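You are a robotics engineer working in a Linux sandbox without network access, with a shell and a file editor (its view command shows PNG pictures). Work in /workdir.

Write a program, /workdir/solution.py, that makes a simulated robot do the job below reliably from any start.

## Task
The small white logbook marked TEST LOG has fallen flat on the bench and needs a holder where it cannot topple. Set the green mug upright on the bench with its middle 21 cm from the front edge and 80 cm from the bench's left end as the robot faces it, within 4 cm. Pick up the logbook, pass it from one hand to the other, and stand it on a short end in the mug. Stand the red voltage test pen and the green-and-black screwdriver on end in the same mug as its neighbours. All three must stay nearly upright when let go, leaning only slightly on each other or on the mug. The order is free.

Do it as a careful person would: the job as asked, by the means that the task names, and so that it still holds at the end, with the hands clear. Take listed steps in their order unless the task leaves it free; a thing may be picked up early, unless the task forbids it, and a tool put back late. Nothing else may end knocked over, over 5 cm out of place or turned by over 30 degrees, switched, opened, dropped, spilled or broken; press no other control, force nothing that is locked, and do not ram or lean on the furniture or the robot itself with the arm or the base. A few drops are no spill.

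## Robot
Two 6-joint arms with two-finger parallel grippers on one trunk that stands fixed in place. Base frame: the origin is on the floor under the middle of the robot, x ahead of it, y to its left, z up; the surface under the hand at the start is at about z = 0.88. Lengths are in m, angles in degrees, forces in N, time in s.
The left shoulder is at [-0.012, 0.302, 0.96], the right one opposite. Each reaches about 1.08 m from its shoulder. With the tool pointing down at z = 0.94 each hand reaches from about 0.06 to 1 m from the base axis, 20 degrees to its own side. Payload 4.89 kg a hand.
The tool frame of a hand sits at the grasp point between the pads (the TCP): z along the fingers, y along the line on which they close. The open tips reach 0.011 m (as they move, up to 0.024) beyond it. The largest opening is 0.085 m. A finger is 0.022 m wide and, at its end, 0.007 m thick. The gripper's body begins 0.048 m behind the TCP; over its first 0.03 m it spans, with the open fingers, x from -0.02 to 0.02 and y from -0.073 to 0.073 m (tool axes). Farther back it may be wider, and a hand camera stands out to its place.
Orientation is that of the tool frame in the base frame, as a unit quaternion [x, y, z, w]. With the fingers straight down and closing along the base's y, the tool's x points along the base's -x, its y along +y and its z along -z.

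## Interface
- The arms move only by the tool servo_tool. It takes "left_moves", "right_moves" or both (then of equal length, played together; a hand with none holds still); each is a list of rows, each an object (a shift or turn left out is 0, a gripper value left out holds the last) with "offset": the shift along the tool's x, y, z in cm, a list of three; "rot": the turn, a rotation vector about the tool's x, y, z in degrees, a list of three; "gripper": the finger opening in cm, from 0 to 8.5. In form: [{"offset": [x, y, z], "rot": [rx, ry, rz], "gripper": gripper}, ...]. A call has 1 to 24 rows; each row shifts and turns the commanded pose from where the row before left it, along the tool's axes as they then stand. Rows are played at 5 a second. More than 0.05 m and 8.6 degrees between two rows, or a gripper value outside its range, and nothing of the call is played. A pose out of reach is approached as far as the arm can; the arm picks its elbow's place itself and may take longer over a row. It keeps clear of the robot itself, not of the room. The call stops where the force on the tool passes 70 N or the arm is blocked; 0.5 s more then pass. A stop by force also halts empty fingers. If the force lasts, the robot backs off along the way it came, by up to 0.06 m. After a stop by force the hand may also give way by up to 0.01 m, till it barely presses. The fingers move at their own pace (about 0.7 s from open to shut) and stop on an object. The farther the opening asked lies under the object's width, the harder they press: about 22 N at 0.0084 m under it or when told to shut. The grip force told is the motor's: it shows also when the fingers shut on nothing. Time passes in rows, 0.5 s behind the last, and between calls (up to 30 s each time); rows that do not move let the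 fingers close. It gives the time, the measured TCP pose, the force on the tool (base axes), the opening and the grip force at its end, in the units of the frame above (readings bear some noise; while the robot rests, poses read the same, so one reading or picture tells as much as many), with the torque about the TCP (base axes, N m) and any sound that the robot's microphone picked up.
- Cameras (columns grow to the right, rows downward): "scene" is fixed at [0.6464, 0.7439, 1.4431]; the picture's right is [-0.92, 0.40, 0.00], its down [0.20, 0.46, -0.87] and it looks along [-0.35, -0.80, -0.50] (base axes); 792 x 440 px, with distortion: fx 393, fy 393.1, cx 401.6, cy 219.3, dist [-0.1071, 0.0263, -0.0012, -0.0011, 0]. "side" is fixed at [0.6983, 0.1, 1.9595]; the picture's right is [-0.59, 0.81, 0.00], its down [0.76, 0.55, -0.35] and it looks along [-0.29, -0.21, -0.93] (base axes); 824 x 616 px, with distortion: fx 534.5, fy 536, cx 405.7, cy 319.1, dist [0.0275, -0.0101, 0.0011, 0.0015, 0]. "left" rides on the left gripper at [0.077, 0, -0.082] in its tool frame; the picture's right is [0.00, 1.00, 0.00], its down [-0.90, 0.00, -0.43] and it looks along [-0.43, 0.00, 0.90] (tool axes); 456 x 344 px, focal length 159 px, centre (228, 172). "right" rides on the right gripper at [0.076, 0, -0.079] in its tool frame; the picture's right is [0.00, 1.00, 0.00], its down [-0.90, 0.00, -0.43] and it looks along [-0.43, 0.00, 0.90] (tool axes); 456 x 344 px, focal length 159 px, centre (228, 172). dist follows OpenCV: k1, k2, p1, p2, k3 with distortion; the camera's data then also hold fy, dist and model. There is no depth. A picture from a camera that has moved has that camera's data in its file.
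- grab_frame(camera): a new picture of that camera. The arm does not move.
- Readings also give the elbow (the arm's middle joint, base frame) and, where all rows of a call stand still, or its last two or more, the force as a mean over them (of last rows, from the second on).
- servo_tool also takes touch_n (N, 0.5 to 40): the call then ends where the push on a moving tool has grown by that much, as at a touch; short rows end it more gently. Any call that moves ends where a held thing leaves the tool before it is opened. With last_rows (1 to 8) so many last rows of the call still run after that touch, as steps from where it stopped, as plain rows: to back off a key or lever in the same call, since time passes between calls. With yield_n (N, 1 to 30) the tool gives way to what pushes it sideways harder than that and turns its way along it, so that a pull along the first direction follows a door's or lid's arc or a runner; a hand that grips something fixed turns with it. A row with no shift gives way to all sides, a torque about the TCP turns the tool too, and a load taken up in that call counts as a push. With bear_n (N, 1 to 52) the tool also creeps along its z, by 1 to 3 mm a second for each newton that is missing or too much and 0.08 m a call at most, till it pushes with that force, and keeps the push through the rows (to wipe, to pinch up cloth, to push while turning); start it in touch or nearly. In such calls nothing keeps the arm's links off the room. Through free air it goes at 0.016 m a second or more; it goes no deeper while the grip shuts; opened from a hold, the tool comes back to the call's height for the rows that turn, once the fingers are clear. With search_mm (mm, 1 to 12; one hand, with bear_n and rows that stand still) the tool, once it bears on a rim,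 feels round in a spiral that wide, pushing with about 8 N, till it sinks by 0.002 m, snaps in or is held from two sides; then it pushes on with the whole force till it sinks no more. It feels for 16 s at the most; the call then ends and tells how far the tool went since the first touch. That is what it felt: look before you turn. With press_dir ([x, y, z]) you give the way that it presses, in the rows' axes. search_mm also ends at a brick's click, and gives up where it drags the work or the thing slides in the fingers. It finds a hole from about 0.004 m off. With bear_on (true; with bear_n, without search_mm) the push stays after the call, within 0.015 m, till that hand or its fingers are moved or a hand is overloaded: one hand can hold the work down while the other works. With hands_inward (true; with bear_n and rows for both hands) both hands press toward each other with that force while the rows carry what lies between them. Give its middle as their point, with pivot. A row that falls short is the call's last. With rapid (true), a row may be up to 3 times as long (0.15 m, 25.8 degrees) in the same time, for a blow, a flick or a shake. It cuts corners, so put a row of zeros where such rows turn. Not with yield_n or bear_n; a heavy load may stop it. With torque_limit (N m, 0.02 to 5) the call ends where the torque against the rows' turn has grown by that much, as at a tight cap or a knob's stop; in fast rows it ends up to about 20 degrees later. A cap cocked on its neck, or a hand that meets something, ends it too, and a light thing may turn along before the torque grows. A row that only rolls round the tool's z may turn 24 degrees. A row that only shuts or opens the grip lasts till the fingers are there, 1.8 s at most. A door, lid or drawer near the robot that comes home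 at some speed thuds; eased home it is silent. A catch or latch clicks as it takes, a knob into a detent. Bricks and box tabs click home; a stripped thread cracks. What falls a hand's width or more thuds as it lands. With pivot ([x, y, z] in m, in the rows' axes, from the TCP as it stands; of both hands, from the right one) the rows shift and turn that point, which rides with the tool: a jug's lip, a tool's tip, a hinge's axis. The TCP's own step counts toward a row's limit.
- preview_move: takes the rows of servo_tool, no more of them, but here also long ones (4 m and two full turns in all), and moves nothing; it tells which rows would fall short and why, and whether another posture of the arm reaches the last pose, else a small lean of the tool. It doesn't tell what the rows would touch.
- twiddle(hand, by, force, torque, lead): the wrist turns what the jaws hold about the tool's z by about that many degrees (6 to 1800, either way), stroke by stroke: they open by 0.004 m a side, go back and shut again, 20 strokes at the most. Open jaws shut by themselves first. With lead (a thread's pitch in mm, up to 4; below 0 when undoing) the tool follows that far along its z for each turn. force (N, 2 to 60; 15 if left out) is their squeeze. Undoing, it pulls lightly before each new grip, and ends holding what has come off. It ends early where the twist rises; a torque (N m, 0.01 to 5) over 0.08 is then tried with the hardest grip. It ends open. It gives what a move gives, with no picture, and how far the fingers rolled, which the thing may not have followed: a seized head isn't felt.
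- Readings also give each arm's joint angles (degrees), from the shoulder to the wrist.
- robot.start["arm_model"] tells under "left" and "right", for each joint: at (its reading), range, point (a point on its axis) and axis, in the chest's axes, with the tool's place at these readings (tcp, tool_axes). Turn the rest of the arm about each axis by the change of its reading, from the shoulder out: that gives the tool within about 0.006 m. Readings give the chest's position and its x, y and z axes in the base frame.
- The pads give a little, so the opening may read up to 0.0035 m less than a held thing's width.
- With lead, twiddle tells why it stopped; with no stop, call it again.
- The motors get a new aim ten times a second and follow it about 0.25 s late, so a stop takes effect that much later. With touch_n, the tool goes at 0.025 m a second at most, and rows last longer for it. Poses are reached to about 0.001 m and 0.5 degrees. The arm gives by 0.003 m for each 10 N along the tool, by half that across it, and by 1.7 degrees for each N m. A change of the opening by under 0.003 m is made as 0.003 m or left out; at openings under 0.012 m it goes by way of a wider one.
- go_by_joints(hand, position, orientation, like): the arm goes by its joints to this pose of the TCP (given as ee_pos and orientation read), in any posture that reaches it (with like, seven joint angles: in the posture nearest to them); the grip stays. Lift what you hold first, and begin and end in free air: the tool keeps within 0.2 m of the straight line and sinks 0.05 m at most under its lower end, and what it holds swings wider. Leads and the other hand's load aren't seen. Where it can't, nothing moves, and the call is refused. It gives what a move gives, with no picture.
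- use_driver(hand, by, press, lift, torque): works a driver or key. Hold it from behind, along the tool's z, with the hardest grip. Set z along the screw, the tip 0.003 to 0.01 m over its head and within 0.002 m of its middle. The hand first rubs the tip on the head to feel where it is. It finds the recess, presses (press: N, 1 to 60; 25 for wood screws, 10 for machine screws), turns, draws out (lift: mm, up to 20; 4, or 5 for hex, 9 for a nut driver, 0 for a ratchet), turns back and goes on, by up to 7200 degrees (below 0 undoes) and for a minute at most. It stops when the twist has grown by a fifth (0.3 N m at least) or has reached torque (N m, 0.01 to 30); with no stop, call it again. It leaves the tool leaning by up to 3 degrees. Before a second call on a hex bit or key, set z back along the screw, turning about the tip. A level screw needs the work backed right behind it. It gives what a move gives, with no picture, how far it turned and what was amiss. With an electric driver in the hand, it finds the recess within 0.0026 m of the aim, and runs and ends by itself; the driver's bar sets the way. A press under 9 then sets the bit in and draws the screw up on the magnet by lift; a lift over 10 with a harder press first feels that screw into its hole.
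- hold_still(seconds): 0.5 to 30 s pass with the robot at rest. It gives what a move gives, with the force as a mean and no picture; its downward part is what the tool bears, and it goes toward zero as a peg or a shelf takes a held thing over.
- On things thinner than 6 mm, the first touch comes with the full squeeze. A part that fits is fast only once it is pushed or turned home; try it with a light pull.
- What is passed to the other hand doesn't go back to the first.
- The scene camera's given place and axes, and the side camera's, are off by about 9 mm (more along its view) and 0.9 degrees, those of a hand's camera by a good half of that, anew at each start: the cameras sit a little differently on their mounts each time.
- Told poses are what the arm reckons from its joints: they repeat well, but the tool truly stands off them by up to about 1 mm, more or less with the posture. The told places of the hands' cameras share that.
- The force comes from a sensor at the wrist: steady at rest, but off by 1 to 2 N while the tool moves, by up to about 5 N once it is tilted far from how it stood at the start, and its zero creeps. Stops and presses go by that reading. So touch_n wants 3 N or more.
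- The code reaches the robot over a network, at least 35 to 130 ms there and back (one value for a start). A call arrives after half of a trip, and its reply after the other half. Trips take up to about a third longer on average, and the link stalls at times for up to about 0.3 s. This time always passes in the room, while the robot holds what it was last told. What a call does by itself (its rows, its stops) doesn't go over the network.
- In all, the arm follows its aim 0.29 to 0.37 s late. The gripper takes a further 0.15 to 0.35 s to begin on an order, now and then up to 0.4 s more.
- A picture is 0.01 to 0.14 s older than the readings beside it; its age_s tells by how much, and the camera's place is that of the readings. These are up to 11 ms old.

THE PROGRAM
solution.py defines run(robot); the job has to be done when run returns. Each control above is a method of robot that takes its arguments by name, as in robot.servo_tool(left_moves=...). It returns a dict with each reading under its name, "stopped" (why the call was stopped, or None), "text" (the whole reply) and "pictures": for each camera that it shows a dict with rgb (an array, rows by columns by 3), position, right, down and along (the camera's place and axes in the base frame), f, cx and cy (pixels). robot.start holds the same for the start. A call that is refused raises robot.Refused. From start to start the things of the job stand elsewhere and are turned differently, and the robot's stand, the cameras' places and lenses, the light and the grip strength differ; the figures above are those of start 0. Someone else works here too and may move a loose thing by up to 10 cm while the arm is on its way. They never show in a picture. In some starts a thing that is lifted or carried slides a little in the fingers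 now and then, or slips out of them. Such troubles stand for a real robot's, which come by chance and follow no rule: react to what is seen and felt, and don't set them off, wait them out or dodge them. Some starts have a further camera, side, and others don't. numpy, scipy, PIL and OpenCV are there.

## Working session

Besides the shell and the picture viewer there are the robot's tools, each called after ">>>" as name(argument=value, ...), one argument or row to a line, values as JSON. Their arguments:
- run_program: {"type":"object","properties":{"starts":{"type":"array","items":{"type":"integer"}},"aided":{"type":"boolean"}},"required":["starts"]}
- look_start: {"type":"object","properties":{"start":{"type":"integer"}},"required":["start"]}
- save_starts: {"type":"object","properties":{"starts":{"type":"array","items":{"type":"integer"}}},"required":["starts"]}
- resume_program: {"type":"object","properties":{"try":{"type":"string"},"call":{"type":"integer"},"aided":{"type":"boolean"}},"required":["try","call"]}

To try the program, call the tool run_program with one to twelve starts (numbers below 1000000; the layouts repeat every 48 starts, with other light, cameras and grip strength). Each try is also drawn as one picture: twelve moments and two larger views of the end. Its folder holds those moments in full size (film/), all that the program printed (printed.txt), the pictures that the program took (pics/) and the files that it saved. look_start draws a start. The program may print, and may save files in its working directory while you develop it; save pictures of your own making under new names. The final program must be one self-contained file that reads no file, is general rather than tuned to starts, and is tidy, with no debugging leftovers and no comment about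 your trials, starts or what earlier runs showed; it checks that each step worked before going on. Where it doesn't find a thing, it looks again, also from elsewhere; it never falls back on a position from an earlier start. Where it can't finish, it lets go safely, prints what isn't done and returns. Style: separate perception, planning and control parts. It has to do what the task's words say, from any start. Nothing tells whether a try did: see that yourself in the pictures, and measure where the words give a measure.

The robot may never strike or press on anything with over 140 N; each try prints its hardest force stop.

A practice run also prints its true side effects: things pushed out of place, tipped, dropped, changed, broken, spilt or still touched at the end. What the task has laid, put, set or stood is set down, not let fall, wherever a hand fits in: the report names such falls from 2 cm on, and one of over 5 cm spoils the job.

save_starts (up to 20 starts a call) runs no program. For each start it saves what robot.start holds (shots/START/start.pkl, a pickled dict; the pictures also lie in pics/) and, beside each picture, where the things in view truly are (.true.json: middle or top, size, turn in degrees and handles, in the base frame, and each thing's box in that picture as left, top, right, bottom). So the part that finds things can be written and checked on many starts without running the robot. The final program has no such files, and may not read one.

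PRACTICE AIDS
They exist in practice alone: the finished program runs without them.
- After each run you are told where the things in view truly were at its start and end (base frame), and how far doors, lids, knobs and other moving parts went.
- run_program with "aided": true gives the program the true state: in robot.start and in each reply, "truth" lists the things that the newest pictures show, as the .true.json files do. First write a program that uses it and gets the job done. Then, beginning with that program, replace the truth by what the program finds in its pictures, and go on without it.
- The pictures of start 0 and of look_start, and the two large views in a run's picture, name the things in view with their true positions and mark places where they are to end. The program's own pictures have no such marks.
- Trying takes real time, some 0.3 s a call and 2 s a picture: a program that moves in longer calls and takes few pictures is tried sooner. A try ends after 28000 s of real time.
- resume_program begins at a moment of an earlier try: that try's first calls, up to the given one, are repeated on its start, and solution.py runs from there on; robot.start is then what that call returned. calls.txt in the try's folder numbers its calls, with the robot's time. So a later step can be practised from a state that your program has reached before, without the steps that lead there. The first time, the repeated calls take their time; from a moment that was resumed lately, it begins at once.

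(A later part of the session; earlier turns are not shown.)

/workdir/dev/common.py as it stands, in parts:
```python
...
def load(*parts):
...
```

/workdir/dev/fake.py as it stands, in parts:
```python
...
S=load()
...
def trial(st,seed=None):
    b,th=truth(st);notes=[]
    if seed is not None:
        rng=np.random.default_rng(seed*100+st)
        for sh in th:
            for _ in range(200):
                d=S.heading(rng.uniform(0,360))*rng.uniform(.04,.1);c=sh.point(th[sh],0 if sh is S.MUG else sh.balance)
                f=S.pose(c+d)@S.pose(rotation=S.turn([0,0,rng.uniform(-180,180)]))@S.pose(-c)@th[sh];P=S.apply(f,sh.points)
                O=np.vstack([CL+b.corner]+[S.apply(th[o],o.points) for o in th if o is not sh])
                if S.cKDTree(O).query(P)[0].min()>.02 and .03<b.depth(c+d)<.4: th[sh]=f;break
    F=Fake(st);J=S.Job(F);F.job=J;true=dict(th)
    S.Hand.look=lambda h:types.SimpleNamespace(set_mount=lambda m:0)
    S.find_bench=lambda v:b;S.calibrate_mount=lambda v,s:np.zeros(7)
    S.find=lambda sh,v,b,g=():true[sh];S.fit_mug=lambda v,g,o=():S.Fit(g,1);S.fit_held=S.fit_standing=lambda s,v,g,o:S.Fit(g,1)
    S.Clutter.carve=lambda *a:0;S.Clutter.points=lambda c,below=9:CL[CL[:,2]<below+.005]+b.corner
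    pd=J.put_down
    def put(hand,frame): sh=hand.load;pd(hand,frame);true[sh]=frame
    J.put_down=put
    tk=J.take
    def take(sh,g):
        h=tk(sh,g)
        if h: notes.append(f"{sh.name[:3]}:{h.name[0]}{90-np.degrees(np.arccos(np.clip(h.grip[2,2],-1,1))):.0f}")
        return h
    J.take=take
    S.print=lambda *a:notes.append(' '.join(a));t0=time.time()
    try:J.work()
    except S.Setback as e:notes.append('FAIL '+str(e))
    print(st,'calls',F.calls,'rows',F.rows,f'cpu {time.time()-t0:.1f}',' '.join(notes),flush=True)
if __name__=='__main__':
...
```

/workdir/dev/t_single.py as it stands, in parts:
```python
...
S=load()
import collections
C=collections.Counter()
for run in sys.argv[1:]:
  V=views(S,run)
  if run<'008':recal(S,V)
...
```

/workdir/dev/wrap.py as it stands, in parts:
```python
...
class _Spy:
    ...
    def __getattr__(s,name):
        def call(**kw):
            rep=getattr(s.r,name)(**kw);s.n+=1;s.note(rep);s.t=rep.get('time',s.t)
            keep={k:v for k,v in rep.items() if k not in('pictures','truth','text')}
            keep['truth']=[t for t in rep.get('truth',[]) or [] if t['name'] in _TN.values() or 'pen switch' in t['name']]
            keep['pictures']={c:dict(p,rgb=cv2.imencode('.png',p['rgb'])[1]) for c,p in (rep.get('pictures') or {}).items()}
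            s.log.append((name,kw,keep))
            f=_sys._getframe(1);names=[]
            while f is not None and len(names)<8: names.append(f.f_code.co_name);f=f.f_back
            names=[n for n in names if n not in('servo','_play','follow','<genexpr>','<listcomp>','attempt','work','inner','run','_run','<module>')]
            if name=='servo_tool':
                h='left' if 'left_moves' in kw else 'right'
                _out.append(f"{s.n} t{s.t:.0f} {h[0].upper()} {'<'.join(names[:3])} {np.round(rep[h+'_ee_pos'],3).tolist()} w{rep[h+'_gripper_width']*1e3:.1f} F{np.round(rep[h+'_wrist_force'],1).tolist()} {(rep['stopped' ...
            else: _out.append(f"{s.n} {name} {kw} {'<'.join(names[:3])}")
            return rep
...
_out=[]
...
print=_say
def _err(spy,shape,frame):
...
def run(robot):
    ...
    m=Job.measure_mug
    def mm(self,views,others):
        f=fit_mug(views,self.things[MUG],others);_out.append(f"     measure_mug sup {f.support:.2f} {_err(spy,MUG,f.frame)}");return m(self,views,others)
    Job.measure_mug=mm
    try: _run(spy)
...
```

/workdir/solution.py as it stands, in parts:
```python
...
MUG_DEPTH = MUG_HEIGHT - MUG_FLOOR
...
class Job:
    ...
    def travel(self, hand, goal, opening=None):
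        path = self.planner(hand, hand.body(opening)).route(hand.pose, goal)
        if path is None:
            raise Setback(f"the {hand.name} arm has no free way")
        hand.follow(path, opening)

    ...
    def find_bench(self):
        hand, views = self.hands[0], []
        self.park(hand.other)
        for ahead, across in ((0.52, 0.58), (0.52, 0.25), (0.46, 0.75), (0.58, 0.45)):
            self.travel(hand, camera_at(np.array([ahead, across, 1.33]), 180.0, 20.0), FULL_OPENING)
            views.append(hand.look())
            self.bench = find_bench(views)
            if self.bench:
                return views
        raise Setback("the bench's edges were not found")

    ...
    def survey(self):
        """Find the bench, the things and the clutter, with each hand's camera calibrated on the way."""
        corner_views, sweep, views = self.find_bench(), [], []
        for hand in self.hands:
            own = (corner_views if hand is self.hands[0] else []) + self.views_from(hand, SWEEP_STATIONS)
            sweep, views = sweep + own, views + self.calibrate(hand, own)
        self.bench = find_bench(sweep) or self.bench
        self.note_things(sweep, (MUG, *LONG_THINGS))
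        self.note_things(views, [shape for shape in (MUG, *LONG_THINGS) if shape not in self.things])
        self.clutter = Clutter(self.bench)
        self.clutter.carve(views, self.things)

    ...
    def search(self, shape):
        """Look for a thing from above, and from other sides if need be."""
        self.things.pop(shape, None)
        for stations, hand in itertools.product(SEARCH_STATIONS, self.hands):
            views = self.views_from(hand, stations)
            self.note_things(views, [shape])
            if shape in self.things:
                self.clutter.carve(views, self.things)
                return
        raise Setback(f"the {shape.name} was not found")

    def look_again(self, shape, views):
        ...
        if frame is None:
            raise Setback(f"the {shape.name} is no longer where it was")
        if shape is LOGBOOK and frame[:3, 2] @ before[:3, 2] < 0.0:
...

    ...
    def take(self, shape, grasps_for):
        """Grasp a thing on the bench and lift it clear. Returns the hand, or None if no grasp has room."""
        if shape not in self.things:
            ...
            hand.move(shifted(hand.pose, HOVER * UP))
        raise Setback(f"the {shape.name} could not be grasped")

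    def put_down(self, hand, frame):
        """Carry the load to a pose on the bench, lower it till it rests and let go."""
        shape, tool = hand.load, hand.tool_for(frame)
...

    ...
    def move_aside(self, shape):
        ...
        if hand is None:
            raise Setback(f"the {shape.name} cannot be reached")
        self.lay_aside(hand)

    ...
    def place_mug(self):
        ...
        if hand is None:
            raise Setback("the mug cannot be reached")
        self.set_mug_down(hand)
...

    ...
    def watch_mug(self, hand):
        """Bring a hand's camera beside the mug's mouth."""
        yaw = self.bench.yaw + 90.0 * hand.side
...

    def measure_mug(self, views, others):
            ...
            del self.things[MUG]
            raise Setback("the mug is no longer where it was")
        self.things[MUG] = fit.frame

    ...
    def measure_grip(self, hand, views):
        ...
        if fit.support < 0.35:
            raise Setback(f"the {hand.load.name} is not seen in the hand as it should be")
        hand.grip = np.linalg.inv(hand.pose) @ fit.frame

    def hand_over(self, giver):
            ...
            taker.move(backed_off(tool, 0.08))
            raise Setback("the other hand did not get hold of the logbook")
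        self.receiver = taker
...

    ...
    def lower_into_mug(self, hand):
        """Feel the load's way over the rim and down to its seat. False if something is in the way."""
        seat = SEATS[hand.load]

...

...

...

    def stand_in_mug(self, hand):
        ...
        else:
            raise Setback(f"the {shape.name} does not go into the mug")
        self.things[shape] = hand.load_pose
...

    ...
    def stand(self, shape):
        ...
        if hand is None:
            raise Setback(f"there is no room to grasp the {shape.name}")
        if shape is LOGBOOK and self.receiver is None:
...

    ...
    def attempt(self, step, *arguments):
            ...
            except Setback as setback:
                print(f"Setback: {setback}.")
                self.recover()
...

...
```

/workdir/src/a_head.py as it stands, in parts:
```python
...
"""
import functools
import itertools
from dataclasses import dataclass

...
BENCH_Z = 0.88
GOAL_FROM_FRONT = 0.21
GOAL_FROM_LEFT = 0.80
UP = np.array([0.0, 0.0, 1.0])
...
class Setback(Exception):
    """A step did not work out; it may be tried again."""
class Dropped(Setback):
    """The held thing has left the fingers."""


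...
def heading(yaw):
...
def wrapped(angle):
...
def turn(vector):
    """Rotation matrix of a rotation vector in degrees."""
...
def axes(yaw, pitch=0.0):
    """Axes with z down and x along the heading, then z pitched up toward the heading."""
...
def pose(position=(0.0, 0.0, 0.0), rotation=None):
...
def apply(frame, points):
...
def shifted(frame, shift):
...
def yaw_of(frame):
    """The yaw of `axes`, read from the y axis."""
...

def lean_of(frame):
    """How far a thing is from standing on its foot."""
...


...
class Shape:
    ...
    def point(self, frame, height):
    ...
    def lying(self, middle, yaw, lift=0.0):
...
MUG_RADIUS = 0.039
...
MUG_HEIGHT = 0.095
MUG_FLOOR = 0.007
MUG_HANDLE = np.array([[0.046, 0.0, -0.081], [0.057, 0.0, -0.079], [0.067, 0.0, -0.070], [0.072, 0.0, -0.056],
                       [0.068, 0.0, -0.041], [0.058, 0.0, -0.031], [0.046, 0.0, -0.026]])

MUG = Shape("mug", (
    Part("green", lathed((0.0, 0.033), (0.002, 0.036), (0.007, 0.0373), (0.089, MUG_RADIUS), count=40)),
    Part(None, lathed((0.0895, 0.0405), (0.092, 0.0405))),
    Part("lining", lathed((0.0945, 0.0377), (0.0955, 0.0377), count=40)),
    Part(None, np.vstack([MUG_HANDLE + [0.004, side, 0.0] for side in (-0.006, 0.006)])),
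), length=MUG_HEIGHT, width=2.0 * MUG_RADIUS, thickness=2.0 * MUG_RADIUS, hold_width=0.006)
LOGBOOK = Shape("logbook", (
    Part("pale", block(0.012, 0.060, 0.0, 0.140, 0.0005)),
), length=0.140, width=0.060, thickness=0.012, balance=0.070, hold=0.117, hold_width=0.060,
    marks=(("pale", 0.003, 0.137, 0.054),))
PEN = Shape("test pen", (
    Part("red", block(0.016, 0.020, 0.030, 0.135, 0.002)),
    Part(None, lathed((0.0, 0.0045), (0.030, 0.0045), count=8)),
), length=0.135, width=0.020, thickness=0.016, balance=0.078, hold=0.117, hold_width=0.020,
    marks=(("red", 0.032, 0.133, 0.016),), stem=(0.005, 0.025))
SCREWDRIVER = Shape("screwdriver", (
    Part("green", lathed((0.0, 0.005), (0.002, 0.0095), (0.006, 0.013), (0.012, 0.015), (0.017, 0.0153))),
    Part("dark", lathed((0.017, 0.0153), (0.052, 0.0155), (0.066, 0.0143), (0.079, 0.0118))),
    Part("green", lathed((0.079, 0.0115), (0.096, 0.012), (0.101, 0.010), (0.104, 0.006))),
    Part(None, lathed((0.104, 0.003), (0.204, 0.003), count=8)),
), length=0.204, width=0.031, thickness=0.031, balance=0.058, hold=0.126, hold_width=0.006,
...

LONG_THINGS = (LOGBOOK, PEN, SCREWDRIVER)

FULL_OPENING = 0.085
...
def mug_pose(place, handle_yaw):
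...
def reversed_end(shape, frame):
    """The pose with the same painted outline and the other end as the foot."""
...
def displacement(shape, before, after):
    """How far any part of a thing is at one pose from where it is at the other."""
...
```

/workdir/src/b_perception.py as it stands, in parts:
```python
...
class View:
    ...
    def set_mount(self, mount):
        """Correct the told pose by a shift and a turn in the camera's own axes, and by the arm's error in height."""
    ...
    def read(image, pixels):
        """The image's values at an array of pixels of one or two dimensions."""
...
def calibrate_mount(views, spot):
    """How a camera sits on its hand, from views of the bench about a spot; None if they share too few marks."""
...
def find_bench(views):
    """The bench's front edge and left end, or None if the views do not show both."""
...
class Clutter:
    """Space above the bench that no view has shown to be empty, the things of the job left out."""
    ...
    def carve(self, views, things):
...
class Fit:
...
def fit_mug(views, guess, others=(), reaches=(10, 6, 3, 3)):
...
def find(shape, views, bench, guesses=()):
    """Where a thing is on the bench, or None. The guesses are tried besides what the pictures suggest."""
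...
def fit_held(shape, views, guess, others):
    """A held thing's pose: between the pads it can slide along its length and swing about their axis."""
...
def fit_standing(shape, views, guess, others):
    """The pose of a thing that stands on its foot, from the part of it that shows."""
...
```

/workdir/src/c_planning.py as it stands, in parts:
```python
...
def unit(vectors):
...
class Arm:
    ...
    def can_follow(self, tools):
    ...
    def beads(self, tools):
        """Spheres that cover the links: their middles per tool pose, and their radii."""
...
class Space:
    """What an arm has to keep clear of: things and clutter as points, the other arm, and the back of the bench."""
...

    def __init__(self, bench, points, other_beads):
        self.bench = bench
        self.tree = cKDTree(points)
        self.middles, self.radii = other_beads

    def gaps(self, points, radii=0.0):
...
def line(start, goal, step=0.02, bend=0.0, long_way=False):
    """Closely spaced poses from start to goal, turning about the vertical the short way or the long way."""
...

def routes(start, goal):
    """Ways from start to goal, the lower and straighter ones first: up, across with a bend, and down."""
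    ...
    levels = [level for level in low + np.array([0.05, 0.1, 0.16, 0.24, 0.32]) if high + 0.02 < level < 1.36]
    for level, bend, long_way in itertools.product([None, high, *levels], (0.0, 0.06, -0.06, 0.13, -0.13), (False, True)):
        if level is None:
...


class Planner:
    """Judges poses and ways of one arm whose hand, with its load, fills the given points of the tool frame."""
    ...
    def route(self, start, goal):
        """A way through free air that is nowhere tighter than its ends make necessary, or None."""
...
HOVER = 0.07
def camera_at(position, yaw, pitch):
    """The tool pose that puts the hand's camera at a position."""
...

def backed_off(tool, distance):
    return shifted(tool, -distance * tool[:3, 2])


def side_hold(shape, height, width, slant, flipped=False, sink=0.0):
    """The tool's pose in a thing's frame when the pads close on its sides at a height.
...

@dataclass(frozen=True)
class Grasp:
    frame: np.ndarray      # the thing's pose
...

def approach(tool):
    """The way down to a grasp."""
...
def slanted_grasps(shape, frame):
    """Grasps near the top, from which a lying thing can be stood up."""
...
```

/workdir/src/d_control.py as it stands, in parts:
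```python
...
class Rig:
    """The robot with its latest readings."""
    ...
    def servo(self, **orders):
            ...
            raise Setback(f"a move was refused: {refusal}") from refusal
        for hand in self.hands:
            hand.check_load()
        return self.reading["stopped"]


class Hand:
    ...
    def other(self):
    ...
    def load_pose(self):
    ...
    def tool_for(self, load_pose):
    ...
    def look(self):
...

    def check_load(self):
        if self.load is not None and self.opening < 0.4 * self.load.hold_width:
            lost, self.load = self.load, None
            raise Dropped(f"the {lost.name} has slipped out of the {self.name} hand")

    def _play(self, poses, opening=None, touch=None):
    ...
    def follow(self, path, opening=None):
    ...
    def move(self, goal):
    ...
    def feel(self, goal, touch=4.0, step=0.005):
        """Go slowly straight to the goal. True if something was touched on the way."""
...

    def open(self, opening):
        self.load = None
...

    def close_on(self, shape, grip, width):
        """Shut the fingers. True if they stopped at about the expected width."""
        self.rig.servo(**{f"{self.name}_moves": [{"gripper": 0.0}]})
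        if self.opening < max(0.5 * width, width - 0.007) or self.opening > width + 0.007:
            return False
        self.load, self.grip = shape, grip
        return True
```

View /workdir/v/a.png

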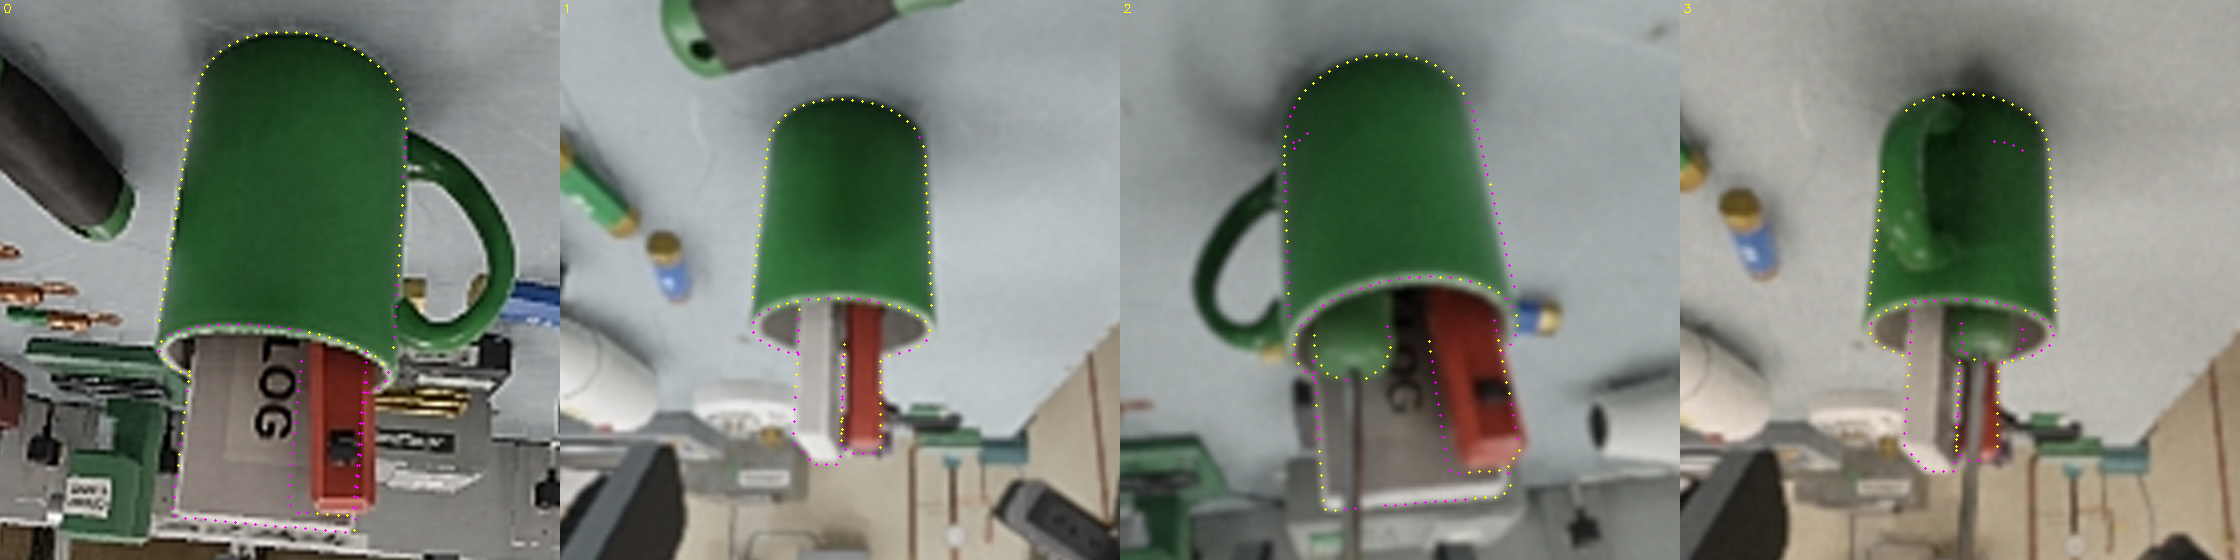

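```bash
cd /workdir && cp -r src dev/src_v1 && python3 - <<'E'
p='src/a_head.py';s=open(p).read()
s=s.replace('''    """The held thing has left the fingers."""
''','''    """A held thing has left the fingers at about the given pose."""

    def __init__(self, shape, frame):
        super().__init__(f"the {shape.name} has slipped out of the fingers")
        self.shape, self.frame = shape, frame
''')
s=s.replace("import functools\nimport itertools\n","import collections\nimport functools\nimport itertools\n")
s=s.replace("MUG_FLOOR = 0.007\n","MUG_FLOOR = 0.007\nMUG_DEPTH = MUG_HEIGHT - MUG_FLOOR\n")
s=s.replace('''LONG_THINGS = (LOGBOOK, PEN, SCREWDRIVER)
''','''LONG_THINGS = (LOGBOOK, PEN, SCREWDRIVER)      # in the order in which they go into the mug
THINGS = (MUG, *LONG_THINGS)
''')
s=s.replace('''def lean_of(frame):''','''def level_distance(one, other):
    return np.linalg.norm(one[:2] - other[:2])


def lean_of(frame):''')
open(p,'w').write(s)

p='src/c_planning.py';s=open(p).read()
s=s.replace('''    def __init__(self, bench, points, other_beads):
        self.bench = bench
        self.tree = cKDTree(points)
        self.middles, self.radii = other_beads
''','''    def __init__(self, bench, points, other_arm, other_tool):
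        self.bench = bench
        self.tree = cKDTree(points)
        (self.middles,), self.radii = other_arm.beads([other_tool])
''')
s=s.replace("(0.0, 0.06, -0.06, 0.13, -0.13)","BENDS").replace('''def routes(start, goal):''','''BENDS = (0.0, 0.06, -0.06, 0.13, -0.13)


def routes(start, goal):''')
s=s.replace('''def backed_off(tool, distance):''','''def waiting_pose(hand):
    return pose([0.42, 0.48 * hand.side, 1.24], axes(180.0))


def backed_off(tool, distance):''')
a=s.index('@dataclass(frozen=True)\nclass Seat');b=s.index('def approach(tool)')
s=s[:a]+s[b:]
s+='''

def standing_grasp(shape, frame, bench):
    """The grasp from the front on a thing that stands in the mug."""
    along = frame[:3, 2]
    face = frame[:3, 0] if shape is LOGBOOK else heading(bench.yaw)
    face = unit(face - (face @ along) * along) * -np.sign(face @ heading(bench.yaw))
    facing = pose(frame[:3, 3], np.column_stack([face, np.cross(along, face), along]))
    return Grasp(facing, side_hold(shape, shape.hold, shape.hold_width, 45.0), shape.hold_width, 0.0)


TAKER_HOLD = side_hold(LOGBOOK, LOGBOOK.hold, LOGBOOK.width, 45.0, sink=0.006)


def taker_pose(logbook):
    """Where the second hand grasps the logbook: at the free end, slanted away from the first."""
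    return reversed_end(LOGBOOK, logbook) @ TAKER_HOLD


@dataclass(frozen=True)
class Seat:
    """A thing's place in the mug. Spots are (toward the bench's back, toward its left) from the mug's axis."""
    entry: tuple
    foot: tuple
    at_rim: tuple
    finger_room: float      # by how much the fingers may open there


SEATS = {
    LOGBOOK: Seat(entry=(0.0, 0.0), foot=(0.0105, 0.0), at_rim=(0.0105, 0.0), finger_room=0.024),
    PEN: Seat(entry=(-0.010, 0.010), foot=(-0.0075, 0.0135), at_rim=(-0.004, 0.0215), finger_room=0.014),
    SCREWDRIVER: Seat(entry=(-0.0135, -0.008), foot=(-0.013, -0.009), at_rim=(-0.011, -0.016), finger_room=0.024),
}


# ----------------------------------------------------------------------------- the scene

class Scene:
    """What is known of the bench and the things on it, and the choices that follow from it."""

    def __init__(self):
        self.bench = None
        self.clutter = None
        self.things = {}              # where each thing that no hand holds was last seen
        self.lost = set(THINGS)       # those that have to be looked for
        self.standing = set()         # those in the mug

    @property
    def goal(self):
        return self.bench.spot(GOAL_FROM_FRONT, GOAL_FROM_LEFT)

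    def besides(self, shape):
        return [(other, frame) for other, frame in self.things.items() if other is not shape]

    def note(self, shape, frame):
        """Record a thing's pose. What stands in the mug goes along with it."""
        for inside in self.standing if shape is MUG else ():
            self.things[inside] = shifted(self.things[inside], frame[:3, 3] - self.things[MUG][:3, 3])
        self.things[shape] = frame
        self.lost.discard(shape)

    def note_taken(self, shape):
        del self.things[shape]
        self.standing.discard(shape)

    def in_mug(self, foot, height, at_rim=None):
        """A thing upright with its foot at a spot and a height over the mug's floor, or leaning toward a spot."""
        level = np.column_stack([heading(self.bench.yaw), heading(self.bench.yaw + 90.0)])
        slope = np.zeros(3) if at_rim is None else level @ np.subtract(at_rim, foot) / MUG_DEPTH
        rotation = turn(np.degrees(np.cross(UP, slope))) @ axes(self.bench.yaw + 180.0)
        return pose(self.things[MUG][:3, 3] + level @ foot + (MUG_FLOOR + height) * UP, rotation)

    def over_mug(self, frame):
        """Whether a thing hangs with its foot in or above the mug."""
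        return (MUG in self.things and lean_of(frame) < 45.0
                and level_distance(frame[:3, 3], self.things[MUG][:3, 3]) < MUG_RADIUS)

    def off_seat(self, shape):
        """How far a thing in the mug is from its seat, at the height of the rim."""
        seated = self.in_mug(SEATS[shape].at_rim, MUG_DEPTH)
        return level_distance(shape.point(self.things[shape], MUG_DEPTH), seated[:3, 3])

    def blocks_goal(self, shape):
        return shape in self.things and cdist(apply(self.things[shape], shape.points), [self.goal]).min() < 0.06

    def planner(self, hand, body, ignore=None, clutter_height=np.inf, other_at=None):
        other_at = hand.other.pose if other_at is None else other_at
        points = [apply(frame, shape.points) for shape, frame in self.besides(ignore)]
        points += [apply(other_at, hand.other.body())] + ([self.clutter.points(clutter_height)] if self.clutter else [])
        return Planner(hand.arm, body, Space(self.bench, np.vstack(points), hand.other.arm, other_at))

    def best_grasp(self, shape, grasps, hands, clutter_height=np.inf):
        """The hand and grasp with the most room and the least trouble, or None."""
        options = []
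        for hand in hands:
            body = hand.shape(grasps[0].opening).points
            planner = self.planner(hand, body, shape, clutter_height, waiting_pose(hand.other))
            for grasp in grasps:
                room = planner.room(approach(grasp.tool))
                if room > 0.006:
                    across = max(-hand.side * (grasp.tool[1, 3] - self.goal[1]), 0.0)
                    twist = abs(wrapped(yaw_of(grasp.tool) - yaw_of(hand.pose))) / 180.0
                    options.append((grasp.cost + 4.0 * across + 0.3 * twist - 50.0 * min(room, 0.02), hand, grasp))
        return min(options, key=lambda option: option[0])[1:] if options else None

    def mug_landing(self, hand):
        """The pose at the goal for the held mug that leaves the most room."""
        planner = self.planner(hand, hand.body())
        frames = [mug_pose(self.goal, yaw_of(hand.load_pose) + change)
                  for change in (0, 25, -25, 60, -60, 110, -110, 180)]
        return max(frames, key=lambda frame: min(planner.room(approach(hand.tool_for(frame))), 0.02))

    def free_spot(self, hand):
        """A pose flat on the bench for the held thing, from which it can be taken to be stood up."""
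        shape, planner = hand.load, self.planner(hand, hand.body())
        spots = [self.bench.spot(depth, GOAL_FROM_LEFT - across * hand.side)
                 for across in (0.2, 0.27, 0.34, 0.42, -0.2, -0.3) for depth in (0.17, 0.23, 0.12)]
        for spot, yaw in itertools.product(spots, (180.0, 130.0, 230.0, 90.0, 270.0)):
            frame = shape.lying(spot, self.bench.yaw + yaw)
            if (planner.room(approach(hand.tool_for(frame))) > 0.025
                    and self.best_grasp(shape, slanted_grasps(shape, frame), [hand])):
                return frame
        raise Setback(f"there is no free spot for the {shape.name}")

    def meeting(self, giver):
        """The logbook's pose for changing hands: level, low over the bench and with room for both."""
        taker = giver.other
        giving = self.planner(giver, giver.body())
        taking = self.planner(taker, taker.shape(FULL_OPENING).points, other_at=waiting_pose(giver))
        for lift, across, depth in itertools.product((0.05, 0.12, 0.2), (0.2, 0.26, 0.32, 0.0), (0.17, 0.22, 0.12)):
            spot = self.bench.spot(depth, GOAL_FROM_LEFT - across * giver.side)
            frame = LOGBOOK.lying(spot, self.bench.yaw - 90.0 * giver.side, lift)
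            way_in = line(backed_off(taker_pose(frame), 0.08), taker_pose(frame))
            if min(giving.room([giver.tool_for(frame)]), taking.room(way_in)) > 0.025:
                return frame
        raise Setback("there is no room to pass the logbook")
'''
open(p,'w').write(s)

p='src/d_control.py';s=open(p).read()
s=s.replace('''        for hand in self.hands:
            hand.check_load()
        return self.reading["stopped"]
''','''        stopped = self.reading["stopped"] or ""
        for hand in self.hands:
            hand.check_load(slipped="left the tool" in stopped and f"{hand.name}_moves" in orders)
        return stopped
''')
s=s.replace('''    def check_load(self):
        if self.load is not None and self.opening < 0.4 * self.load.hold_width:
            lost, self.load = self.load, None
            raise Dropped(f"the {lost.name} has slipped out of the {self.name} hand")
''','''    def check_load(self, slipped):
        if self.load is not None and (slipped or self.opening < 0.4 * self.load.hold_width):
            lost, self.load = self.load, None
            raise Dropped(lost, self.load_pose)
''')
s=s.replace('''    def open(self, opening):''','''    def back_off(self, distance=0.08):
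        """Draw the fingers back along their length, gently at first."""
        goal = backed_off(self.pose, distance)
        if self.arm.can_follow([goal]):
            self.feel(backed_off(self.pose, 0.035), touch=10.0)
            self.move(goal)

    def open(self, opening):''')
s=s.replace('''    def close_on(self, shape, grip, width):
        """Shut the fingers. True if they stopped at about the expected width."""
        self.rig.servo(**{f"{self.name}_moves": [{"gripper": 0.0}]})
        if self.opening < max(0.5 * width, width - 0.007) or self.opening > width + 0.007:
            return False
        self.load, self.grip = shape, grip
        return True
''','''    def close_on(self, shape, hold, width):
        """Shut the fingers on a thing. Unless they stop at about its width, open them again and return False."""
        before = self.opening
        self.rig.servo(**{f"{self.name}_moves": [{"gripper": 0.0}]})
        if not max(0.5 * width, width - 0.007) < self.opening < width + 0.007:
            self.open(before)
            return False
        self.load, self.grip = shape, np.linalg.inv(hold)
        return True
''')
open(p,'w').write(s)
E
cat > src/e_job.py <<'E'


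# =============================================================================
# The job
# =============================================================================

TRIES = 6
MUG_LEEWAY = 0.018
MOST_LEAN = 15.0

# A station is the camera's place (back, to the hand's own side, up) from a spot on the bench, its turn and its pitch.
SWEEP_STATIONS = (((0.04, 0.62, 0.38), 0.0, 14.0), ((-0.06, 0.36, 0.40), 0.0, 8.0), ((-0.02, 0.12, 0.35), 0.0, 10.0))
CALIBRATION_STATIONS = (((-0.04, 0.0, 0.28), 0.0, 25.0), ((-0.13, 0.0, 0.28), 0.0, 0.0),
                        ((-0.03, -0.06, 0.28), 80.0, 25.0), ((-0.03, 0.04, 0.28), -80.0, 25.0),
                        ((0.0, 0.0, 0.28), 0.0, 42.0))
SEARCH_ROUNDS = tuple([((-0.03, across, 0.37), twist, 14.0) for across in (0.12, 0.45)] for twist in (0.0, 70.0, -70.0))
MUG_STATIONS = (((-0.13, 0.05, 0.29), 0.0, -12.0), ((-0.02, 0.17, 0.29), 0.0, 12.0))


class Job:
    def __init__(self, robot):
        self.hands = Rig(robot).hands
        self.scene = Scene()
        self.receiver = None      # the hand that the logbook was passed to
        self.askew = set()        # things in the mug that have to be stood anew
        self.inspected = True     # whether the mug has been looked at since it was last touched

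    # ------------------------------------------------------------------------- moving about

    def try_travel(self, hand, goal, opening=None):
        path = self.scene.planner(hand, hand.body(opening)).route(hand.pose, goal)
        if path is not None:
            hand.follow(path, opening)
        return path is not None

    def travel(self, hand, goal, opening=None):
        if not self.try_travel(hand, goal, opening):
            raise Setback(f"the {hand.name} arm has no free way")

    def park(self, hand):
        if not np.allclose(hand.pose, waiting_pose(hand), atol=0.02):
            self.travel(hand, waiting_pose(hand), FULL_OPENING)

    def hands_for(self, shape):
        return [self.receiver] if shape is LOGBOOK and self.receiver else self.hands

    # ------------------------------------------------------------------------- looking about

    def views_from(self, hand, stations, spot):
        """Pictures from those of the stations that the hand can get to."""
        self.park(hand.other)
        tools = [camera_at(spot + [back, across * hand.side, height], 180.0 + twist * hand.side, pitch)
                 for (back, across, height), twist, pitch in stations]
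        return [hand.look() for tool in tools if self.try_travel(hand, tool, FULL_OPENING)]

    def look_for_bench(self):
        hand, views = self.hands[0], []
        self.park(hand.other)
        for ahead, across in ((0.52, 0.58), (0.52, 0.25), (0.46, 0.75), (0.58, 0.45)):
            self.travel(hand, camera_at(np.array([ahead, across, 1.33]), 180.0, 20.0), FULL_OPENING)
            views.append(hand.look())
            self.scene.bench = find_bench(views)
            if self.scene.bench:
                return views
        raise Setback("the bench's edges were not found")

    def calibrate(self, hand, views):
        """Find how the hand's camera is mounted, from the given views and further ones. Returns them all."""
        views, aside = list(views), hand.side * heading(90.0)
        for across in (0.17, 0.3, 0.05):
            views += self.views_from(hand, CALIBRATION_STATIONS, self.scene.goal + across * aside)
            mount = calibrate_mount(views, self.scene.goal + 0.28 * aside)
            if mount is not None:
                hand.mount = mount
                break
        for view in views:
            view.set_mount(hand.mount)
        return views

    def survey(self):
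        """Find the bench, the things and the clutter, with each hand's camera calibrated on the way."""
        scene, corner_views, sweep, views = self.scene, self.look_for_bench(), [], []
        for hand in self.hands:
            own = (corner_views if hand is self.hands[0] else []) + self.views_from(hand, SWEEP_STATIONS, scene.goal)
            sweep, views = sweep + own, views + self.calibrate(hand, own)
        scene.bench = find_bench(sweep) or scene.bench
        self.note_things(sweep, THINGS)
        self.note_things(views, list(scene.lost))
        scene.clutter = Clutter(scene.bench)
        scene.clutter.carve(views, scene.things)

    def note_things(self, views, shapes):
        scene = self.scene
        for shape in shapes:
            frame = find(shape, views, scene.bench, [] if shape in scene.lost else [scene.things[shape]])
            if frame is not None:
                scene.note(shape, frame)

    def search(self, shape):
        """Look over the bench for a thing that is lost, from other sides if need be."""
        scene = self.scene
        for stations in SEARCH_ROUNDS:
            if shape in scene.lost:
                views = [view for hand in self.hands for view in self.views_from(hand, stations, scene.goal)]
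                self.note_things(views, [thing for thing in THINGS if thing not in scene.standing])
                scene.clutter.carve(views, scene.things)
        if shape in scene.lost:
            raise Setback(f"the {shape.name} was not found")

    def look_again(self, shape, hand):
        """Bring the pose of a thing before the hand up to date, and tell by how much that has changed it."""
        before = self.scene.things[shape]
        frame = find(shape, [hand.look()], self.scene.bench, [before])
        if frame is None:
            self.scene.lost.add(shape)
            raise Setback(f"the {shape.name} is no longer where it was")
        if shape is LOGBOOK and frame[:3, 2] @ before[:3, 2] < 0.0:
            frame = reversed_end(shape, frame)
        self.scene.note(shape, frame)
        return displacement(shape, before, frame)

    def measure_mug(self, views, held=()):
        fit = fit_mug(views, self.scene.things[MUG], [*held, *self.scene.besides(MUG)])
        if fit.support < 0.5:
            self.scene.lost.add(MUG)
            raise Setback("the mug is no longer where it was")
        self.scene.note(MUG, fit.frame)

    def measure_grip(self, hand, views):
        fit = fit_held(hand.load, views, hand.load_pose, self.scene.things.items())
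        if fit.support < 0.45:
            raise Setback(f"the {hand.load.name} is not seen in the hand as it should be")
        hand.grip = np.linalg.inv(hand.pose) @ fit.frame

    def inspect(self):
        """Look at the mug from above, and note what does not stand in it as it should."""
        scene = self.scene
        hand = min(self.hands, key=lambda one: level_distance(one.pose[:3, 3], scene.goal))
        views = self.views_from(hand, MUG_STATIONS, scene.things[MUG][:3, 3])
        self.measure_mug(views)
        for shape in [shape for shape in LONG_THINGS if shape in scene.standing]:
            fit = fit_standing(shape, views, scene.things[shape], scene.besides(shape))
            if fit.support < 0.35:
                scene.standing.remove(shape)
                scene.lost.add(shape)
                continue
            scene.note(shape, fit.frame)
            in_the_way = len(scene.standing) < len(LONG_THINGS) and scene.off_seat(shape) > 0.01
            if in_the_way or lean_of(fit.frame) > MOST_LEAN:
                self.askew.add(shape)
        self.inspected = True

    # ------------------------------------------------------------------------- taking and putting down

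    def take(self, shape, grasps_for):
        """Grasp a thing on the bench and lift it clear. Returns the hand, or None if no grasp has room."""
        scene = self.scene
        self.search(shape)
        for _ in range(TRIES):
            options = shape, grasps_for(shape, scene.things[shape]), self.hands_for(shape)
            choice = scene.best_grasp(*options)
            if choice is None and grasps_for is not slanted_grasps:
                choice = scene.best_grasp(*options, clutter_height=0.05)
            if choice is None:
                return None
            hand, grasp = choice
            scene.note(shape, grasp.frame)
            self.park(hand.other)
            self.travel(hand, shifted(grasp.tool, HOVER * UP), grasp.opening)
            if self.look_again(shape, hand) > 0.012:
                continue
            tool = scene.things[shape] @ grasp.hold
            hand.move(shifted(tool, HOVER * UP))
            blocked = hand.feel(tool) and hand.pose[2, 3] > tool[2, 3] + 0.004
            if blocked or self.look_again(shape, hand) > 0.01 or not hand.close_on(shape, grasp.hold, grasp.width):
                break
            scene.note_taken(shape)
            hand.move(shifted(hand.pose, (0.02 if shape is MUG else 0.05) * UP))
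            return hand
        scene.lost.add(shape)
        raise Setback(f"the {shape.name} could not be grasped")

    def put_down(self, hand, frame):
        """Carry the load to a pose on the bench, lower it till it rests and let go."""
        shape, tool = hand.load, hand.tool_for(frame)
        self.travel(hand, shifted(tool, 0.02 * UP))
        hand.feel(shifted(tool, -0.006 * UP), touch=5.0, step=0.002)
        self.scene.note(shape, frame)
        hand.open(hand.opening + 0.024)
        hand.move(shifted(hand.pose, HOVER * UP))

    def put_away(self, hand):
        self.park(hand.other)
        self.put_down(hand, self.scene.mug_landing(hand) if hand.load is MUG else self.scene.free_spot(hand))

    def move_aside(self, shape):
        hand = self.take(shape, level_grasps)
        if hand is None:
            raise Setback(f"the {shape.name} cannot be reached")
        self.put_away(hand)

    def fetch(self, shape):
        """Take a lying thing so that it can be stood up, after laying it elsewhere if there is no room for that."""
        hand = self.take(shape, slanted_grasps)
        if hand is None:
            self.move_aside(shape)
            hand = self.take(shape, slanted_grasps)
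        if hand is None:
            raise Setback(f"there is no room to grasp the {shape.name}")
        return hand

    def hand_over(self, giver):
        """Pass the logbook to the other hand, and return that hand."""
        taker = giver.other
        frame = self.scene.meeting(giver)
        self.travel(giver, giver.tool_for(frame))
        self.travel(taker, backed_off(taker_pose(frame), 0.08), FULL_OPENING)
        self.measure_grip(giver, [taker.look(), giver.look()])
        tool = taker_pose(giver.load_pose)
        taker.move(backed_off(tool, 0.04))
        if taker.feel(tool) or not taker.close_on(LOGBOOK, TAKER_HOLD, LOGBOOK.width):
            raise Setback("the other hand did not get hold of the logbook")
        self.receiver = taker
        giver.open(FULL_OPENING)
        giver.move(backed_off(giver.pose, 0.08))
        return taker

    # ------------------------------------------------------------------------- into the mug and out of it

    def watch_mug(self, hand):
        """Bring a hand's camera beside the mug's mouth."""
        bench = self.scene.bench
        yaw = bench.yaw + 90.0 * hand.side
        place = self.scene.things[MUG][:3, 3] + 0.14 * heading(yaw) - 0.025 * heading(bench.yaw) + 0.18 * UP
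        self.travel(hand, pose(place, axes(yaw, -45.0)), FULL_OPENING)

    def lower_into_mug(self, hand):
        """Feel the load's way over the rim and down to its seat. False if something is in the way."""
        seat = SEATS[hand.load]

        def tool(foot, height, at_rim=None):
            return hand.tool_for(self.scene.in_mug(foot, height, at_rim))

        hand.move(tool((-0.06, seat.entry[1]), MUG_DEPTH + 0.014))
        if hand.feel(tool(seat.entry, MUG_DEPTH + 0.012), touch=5.0):
            return False
        stages = ((MUG_DEPTH - 0.015, 0.002), (0.012, 0.005), (-0.02, 0.002))
        touched = any(hand.feel(tool(seat.entry, height), touch=5.0, step=step) for height, step in stages)
        floor = hand.load_pose[2, 3] - BENCH_Z - MUG_FLOOR
        if not touched or floor > 0.02:
            return False
        hand.feel(tool(seat.entry, floor + 0.005), touch=15.0)
        hand.feel(tool(seat.foot, floor + 0.005, seat.at_rim), touch=6.0, step=0.002)
        hand.feel(shifted(hand.pose, -0.015 * UP), touch=3.0, step=0.0015)
        return True

    @staticmethod
    def lift_out(hand):
        """Raise the load along its length till its foot is well over the rim."""
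        frame = hand.load_pose
        rise = max(BENCH_Z + MUG_HEIGHT + 0.025 - frame[2, 3], 0.0)
        if hand.feel(shifted(hand.pose, rise * frame[:3, 2] / frame[2, 2]), touch=15.0):
            raise Setback(f"the {hand.load.name} is caught in the mug")

    def stand_in_mug(self, hand):
        scene, shape, watcher = self.scene, hand.load, hand.other
        self.inspected = False
        for _ in range(3):
            self.travel(hand, hand.tool_for(scene.in_mug((-0.07, SEATS[shape].entry[1]), MUG_DEPTH + 0.025)))
            self.watch_mug(watcher)
            views = [hand.look(), watcher.look()]
            self.measure_grip(hand, views)
            self.measure_mug(views, [(shape, hand.load_pose)])
            if self.lower_into_mug(hand):
                self.note_in_mug(shape, hand.load_pose)
                self.askew.discard(shape)
                hand.open(hand.opening + SEATS[shape].finger_room)
                hand.back_off()
                return
            self.lift_out(hand)
        raise Setback(f"the {shape.name} does not go into the mug")

    def note_in_mug(self, shape, frame):
        self.scene.note(shape, shifted(frame, (BENCH_Z + MUG_FLOOR - frame[2, 3]) * UP))
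        self.scene.standing.add(shape)

    def take_out(self, shape):
        """Grasp a thing that stands in the mug and lift it over the rim. Returns the hand."""
        hand = max(self.hands_for(shape), key=lambda one: one.side * SEATS[shape].foot[1])
        grasp = standing_grasp(shape, self.scene.things[shape], self.scene.bench)
        self.park(hand.other)
        self.travel(hand, backed_off(grasp.tool, 0.08), min(grasp.width + SEATS[shape].finger_room, FULL_OPENING))
        self.inspected = False
        if hand.feel(grasp.tool) or not hand.close_on(shape, grasp.hold, grasp.width):
            raise Setback(f"the {shape.name} could not be grasped in the mug")
        self.scene.note_taken(shape)
        self.lift_out(hand)
        return hand

    def clear_mug(self, shapes):
        """Lay those of the things aside that stand in the mug."""
        for shape in reversed(shapes):
            if shape in self.scene.standing:
                self.put_away(self.take_out(shape))

    # ------------------------------------------------------------------------- the steps of the job

    def mug_is_placed(self):
        scene = self.scene
        return MUG not in scene.lost and level_distance(scene.things[MUG][:3, 3], scene.goal) < MUG_LEEWAY

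    def place_mug(self):
        self.search(MUG)
        self.inspected = False
        if self.mug_is_placed():
            return
        self.clear_mug(LONG_THINGS)
        for shape in filter(self.scene.blocks_goal, LONG_THINGS):
            self.move_aside(shape)
        hand = self.take(MUG, rim_grasps)
        if hand is None:
            raise Setback("the mug cannot be reached")
        self.put_away(hand)

    def stand(self, shape):
        self.search(shape)
        self.clear_mug(LONG_THINGS[LONG_THINGS.index(shape) + 1:])
        hand = self.take_out(shape) if shape in self.scene.standing else self.fetch(shape)
        if shape is LOGBOOK and self.receiver is None:
            hand = self.hand_over(hand)
        self.stand_in_mug(hand)

    def open_steps(self):
        """What is still to be done, in order, as {words: action}."""
        scene = self.scene
        if scene.clutter is None:
            return {"finding the bench and the things on it": self.survey}
        if MUG not in scene.things or not self.mug_is_placed():
            return {"setting the mug at its place": self.place_mug}
        steps = {} if self.inspected else {f"checking the mug with {len(scene.standing)} things in it": self.inspect}
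        for shape in LONG_THINGS:
            if shape not in scene.standing or shape in self.askew:
                steps[f"standing the {shape.name} in the mug"] = functools.partial(self.stand, shape)
        return steps

    # ------------------------------------------------------------------------- setbacks

    def note_drop(self, drop):
        """A thing that fell over the mug may stand in it, and is then stood anew; any other has to be looked for."""
        self.inspected = False
        if drop.shape is not MUG and self.scene.over_mug(drop.frame):
            self.note_in_mug(drop.shape, drop.frame)
            self.askew.add(drop.shape)
        else:
            self.scene.things[drop.shape] = drop.frame
            self.scene.lost.add(drop.shape)

    def clear_hands(self):
        """Draw the hands back from what they are near, empty them and bring them to where they wait."""
        for hand in self.hands:
            if hand.load is None and hand.pose[2, 3] < BENCH_Z + 0.17:
                hand.back_off()
            elif hand.load and self.scene.over_mug(hand.load_pose):
                self.lift_out(hand)
        for hand in self.hands:
            if hand.load:
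                self.put_away(hand)
        for hand in self.hands:
            self.park(hand)

    def let_go(self):
        """Lower whatever is still held straight down till it rests, and open the fingers."""
        for hand in self.hands:
            if hand.load:
                drop = apply(hand.pose, hand.body())[:, 2].min() - BENCH_Z
                hand.feel(shifted(hand.pose, -(drop + 0.005) * UP))
                hand.open(hand.opening + 0.024)
                hand.back_off()

    def attempt(self, action):
        """True if the action went through without a setback."""
        try:
            action()
            return True
        except Setback as setback:
            print(f"Setback: {setback}.")
            if isinstance(setback, Dropped):
                self.note_drop(setback)
            return False

    def recover(self):
        if not any(self.attempt(self.clear_hands) for _ in range(3)):
            self.attempt(self.let_go)

    def work(self):
        tries = collections.Counter()
        while steps := [step for step in self.open_steps().items() if tries[step[0]] < TRIES]:
            words, action = steps[0]
            tries[words] += 1
            if not self.attempt(action):
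                self.recover()
        self.recover()
        for words in self.open_steps():
            print(f"Not done: {words}.")


def run(robot):
    Job(robot).work()
E
python3 - <<'E'
p='/workdir/dev/fake.py';s=open(p).read()
s=s.replace("S.fit_mug=lambda v,g,o=():S.Fit(g,1)","S.fit_mug=lambda v,g,o=():S.Fit(g,1,99)")
s=s.replace("""    try:J.work()
    except S.Setback as e:notes.append('FAIL '+str(e))
""","    J.work()\n")
open(p,'w').write(s)
p='/workdir/dev/wrap.py';s=open(p).read()
s=s.replace("""    def mm(self,views,others):
        f=fit_mug(views,self.things[MUG],others);_out.append(f"     measure_mug sup {f.support:.2f} {_err(spy,MUG,f.frame)}");return m(self,views,others)
""","""    def mm(self,views,held=()):
        f=fit_mug(views,self.scene.things[MUG],[*held,*self.scene.besides(MUG)]);_out.append(f"     measure_mug sup {f.support:.2f} {_err(spy,MUG,f.frame)}");return m(self,views,held)
""").replace("'<genexpr>',","'<genexpr>','try_travel',")
open(p,'w').write(s)
E
timeout 500 python3 dev/fake.py 0 40 | cut -c1-230
```

```text
0 calls 107 rows 991 cpu 2.1 mug:r90 log:l45 tes:l32 scr:r45
1 calls 107 rows 1039 cpu 2.2 mug:r90 log:l45 tes:l32 scr:l45
2 calls 109 rows 1045 cpu 2.3 mug:r90 log:l45 tes:l32 scr:r45
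3 calls 117 rows 1075 cpu 2.7 mug:r90 log:l32 tes:l45 scr:l0 scr:l45
4 calls 108 rows 1021 cpu 1.9 mug:r90 log:l45 tes:l32 scr:r45
5 calls 118 rows 1085 cpu 2.8 mug:r90 log:l45 tes:l0 tes:l32 scr:r45
6 calls 107 rows 983 cpu 1.9 mug:r90 log:l45 tes:l45 scr:r45
7 calls 116 rows 1081 cpu 2.5 mug:r90 log:l0 log:l45 tes:l45 scr:l45
8 calls 109 rows 1035 cpu 2.1 mug:r90 log:l32 tes:l32 scr:r45
9 calls 107 rows 1005 cpu 1.9 mug:r90 log:l45 tes:r32 scr:r45
10 calls 108 rows 1036 cpu 2.2 mug:r90 log:l45 tes:l32 scr:r45Traceback (most recent call last):
  File "/workdir/dev/fake.py", line 70, in <module>
    for st in range(int(sys.argv[1]),int(sys.argv[2])):trial(st,int(sys.argv[3]) if len(sys.argv)>3 else None)
                                                       ~~~~~^^^^^^^^^^^^^^^^^^^^^^^^^^^^^^^^^^^^^^^^^^^^^^^^^^
  File "/workdir/dev/fake.py", line 67, in trial
    J.work()
    ~~~~~~^^
  File "sol", line 1730, in work
  File "sol", line 1713, in attempt
  File "sol", line 1658, in stand
  File "sol", line 1534, in fetch
  File "/workdir/dev/fake.py", line 62, in take
    h=tk(sh,g)
  File "sol", line 1490, in take
KeyError: Shape(name='test pen', parts=(<sol.Part object at 0x7f720dee2450>, <sol.Part object at 0x7f720df8a030>), length=0.135, width=0.02, thickness=0.016, balance=0.078, hold=0.117, hold_width=0.02, marks=(('red', 0.032, 0.133, 0.016),), stem=(0.005, 0.025))
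```

```bash
cd /workdir; ls; wc -l src/*; cat build.sh
```

```text
build.sh
dev
dev_list.py
dev_mont.py
pics
runs
shots
solution.py
src
start0
v
  248 src/a_head.py
  577 src/b_perception.py
  383 src/c_planning.py
  122 src/d_control.py
  408 src/e_job.py
 1738 total
#!/bin/sh
# build.sh dev|final
cd /workdir
if [ "$1" = final ]; then cat src/*.py > solution.py; else cat src/*.py dev/wrap.py > solution.py; fi
python3 -c "import ast;ast.parse(open('solution.py').read())" && wc -l solution.py
```

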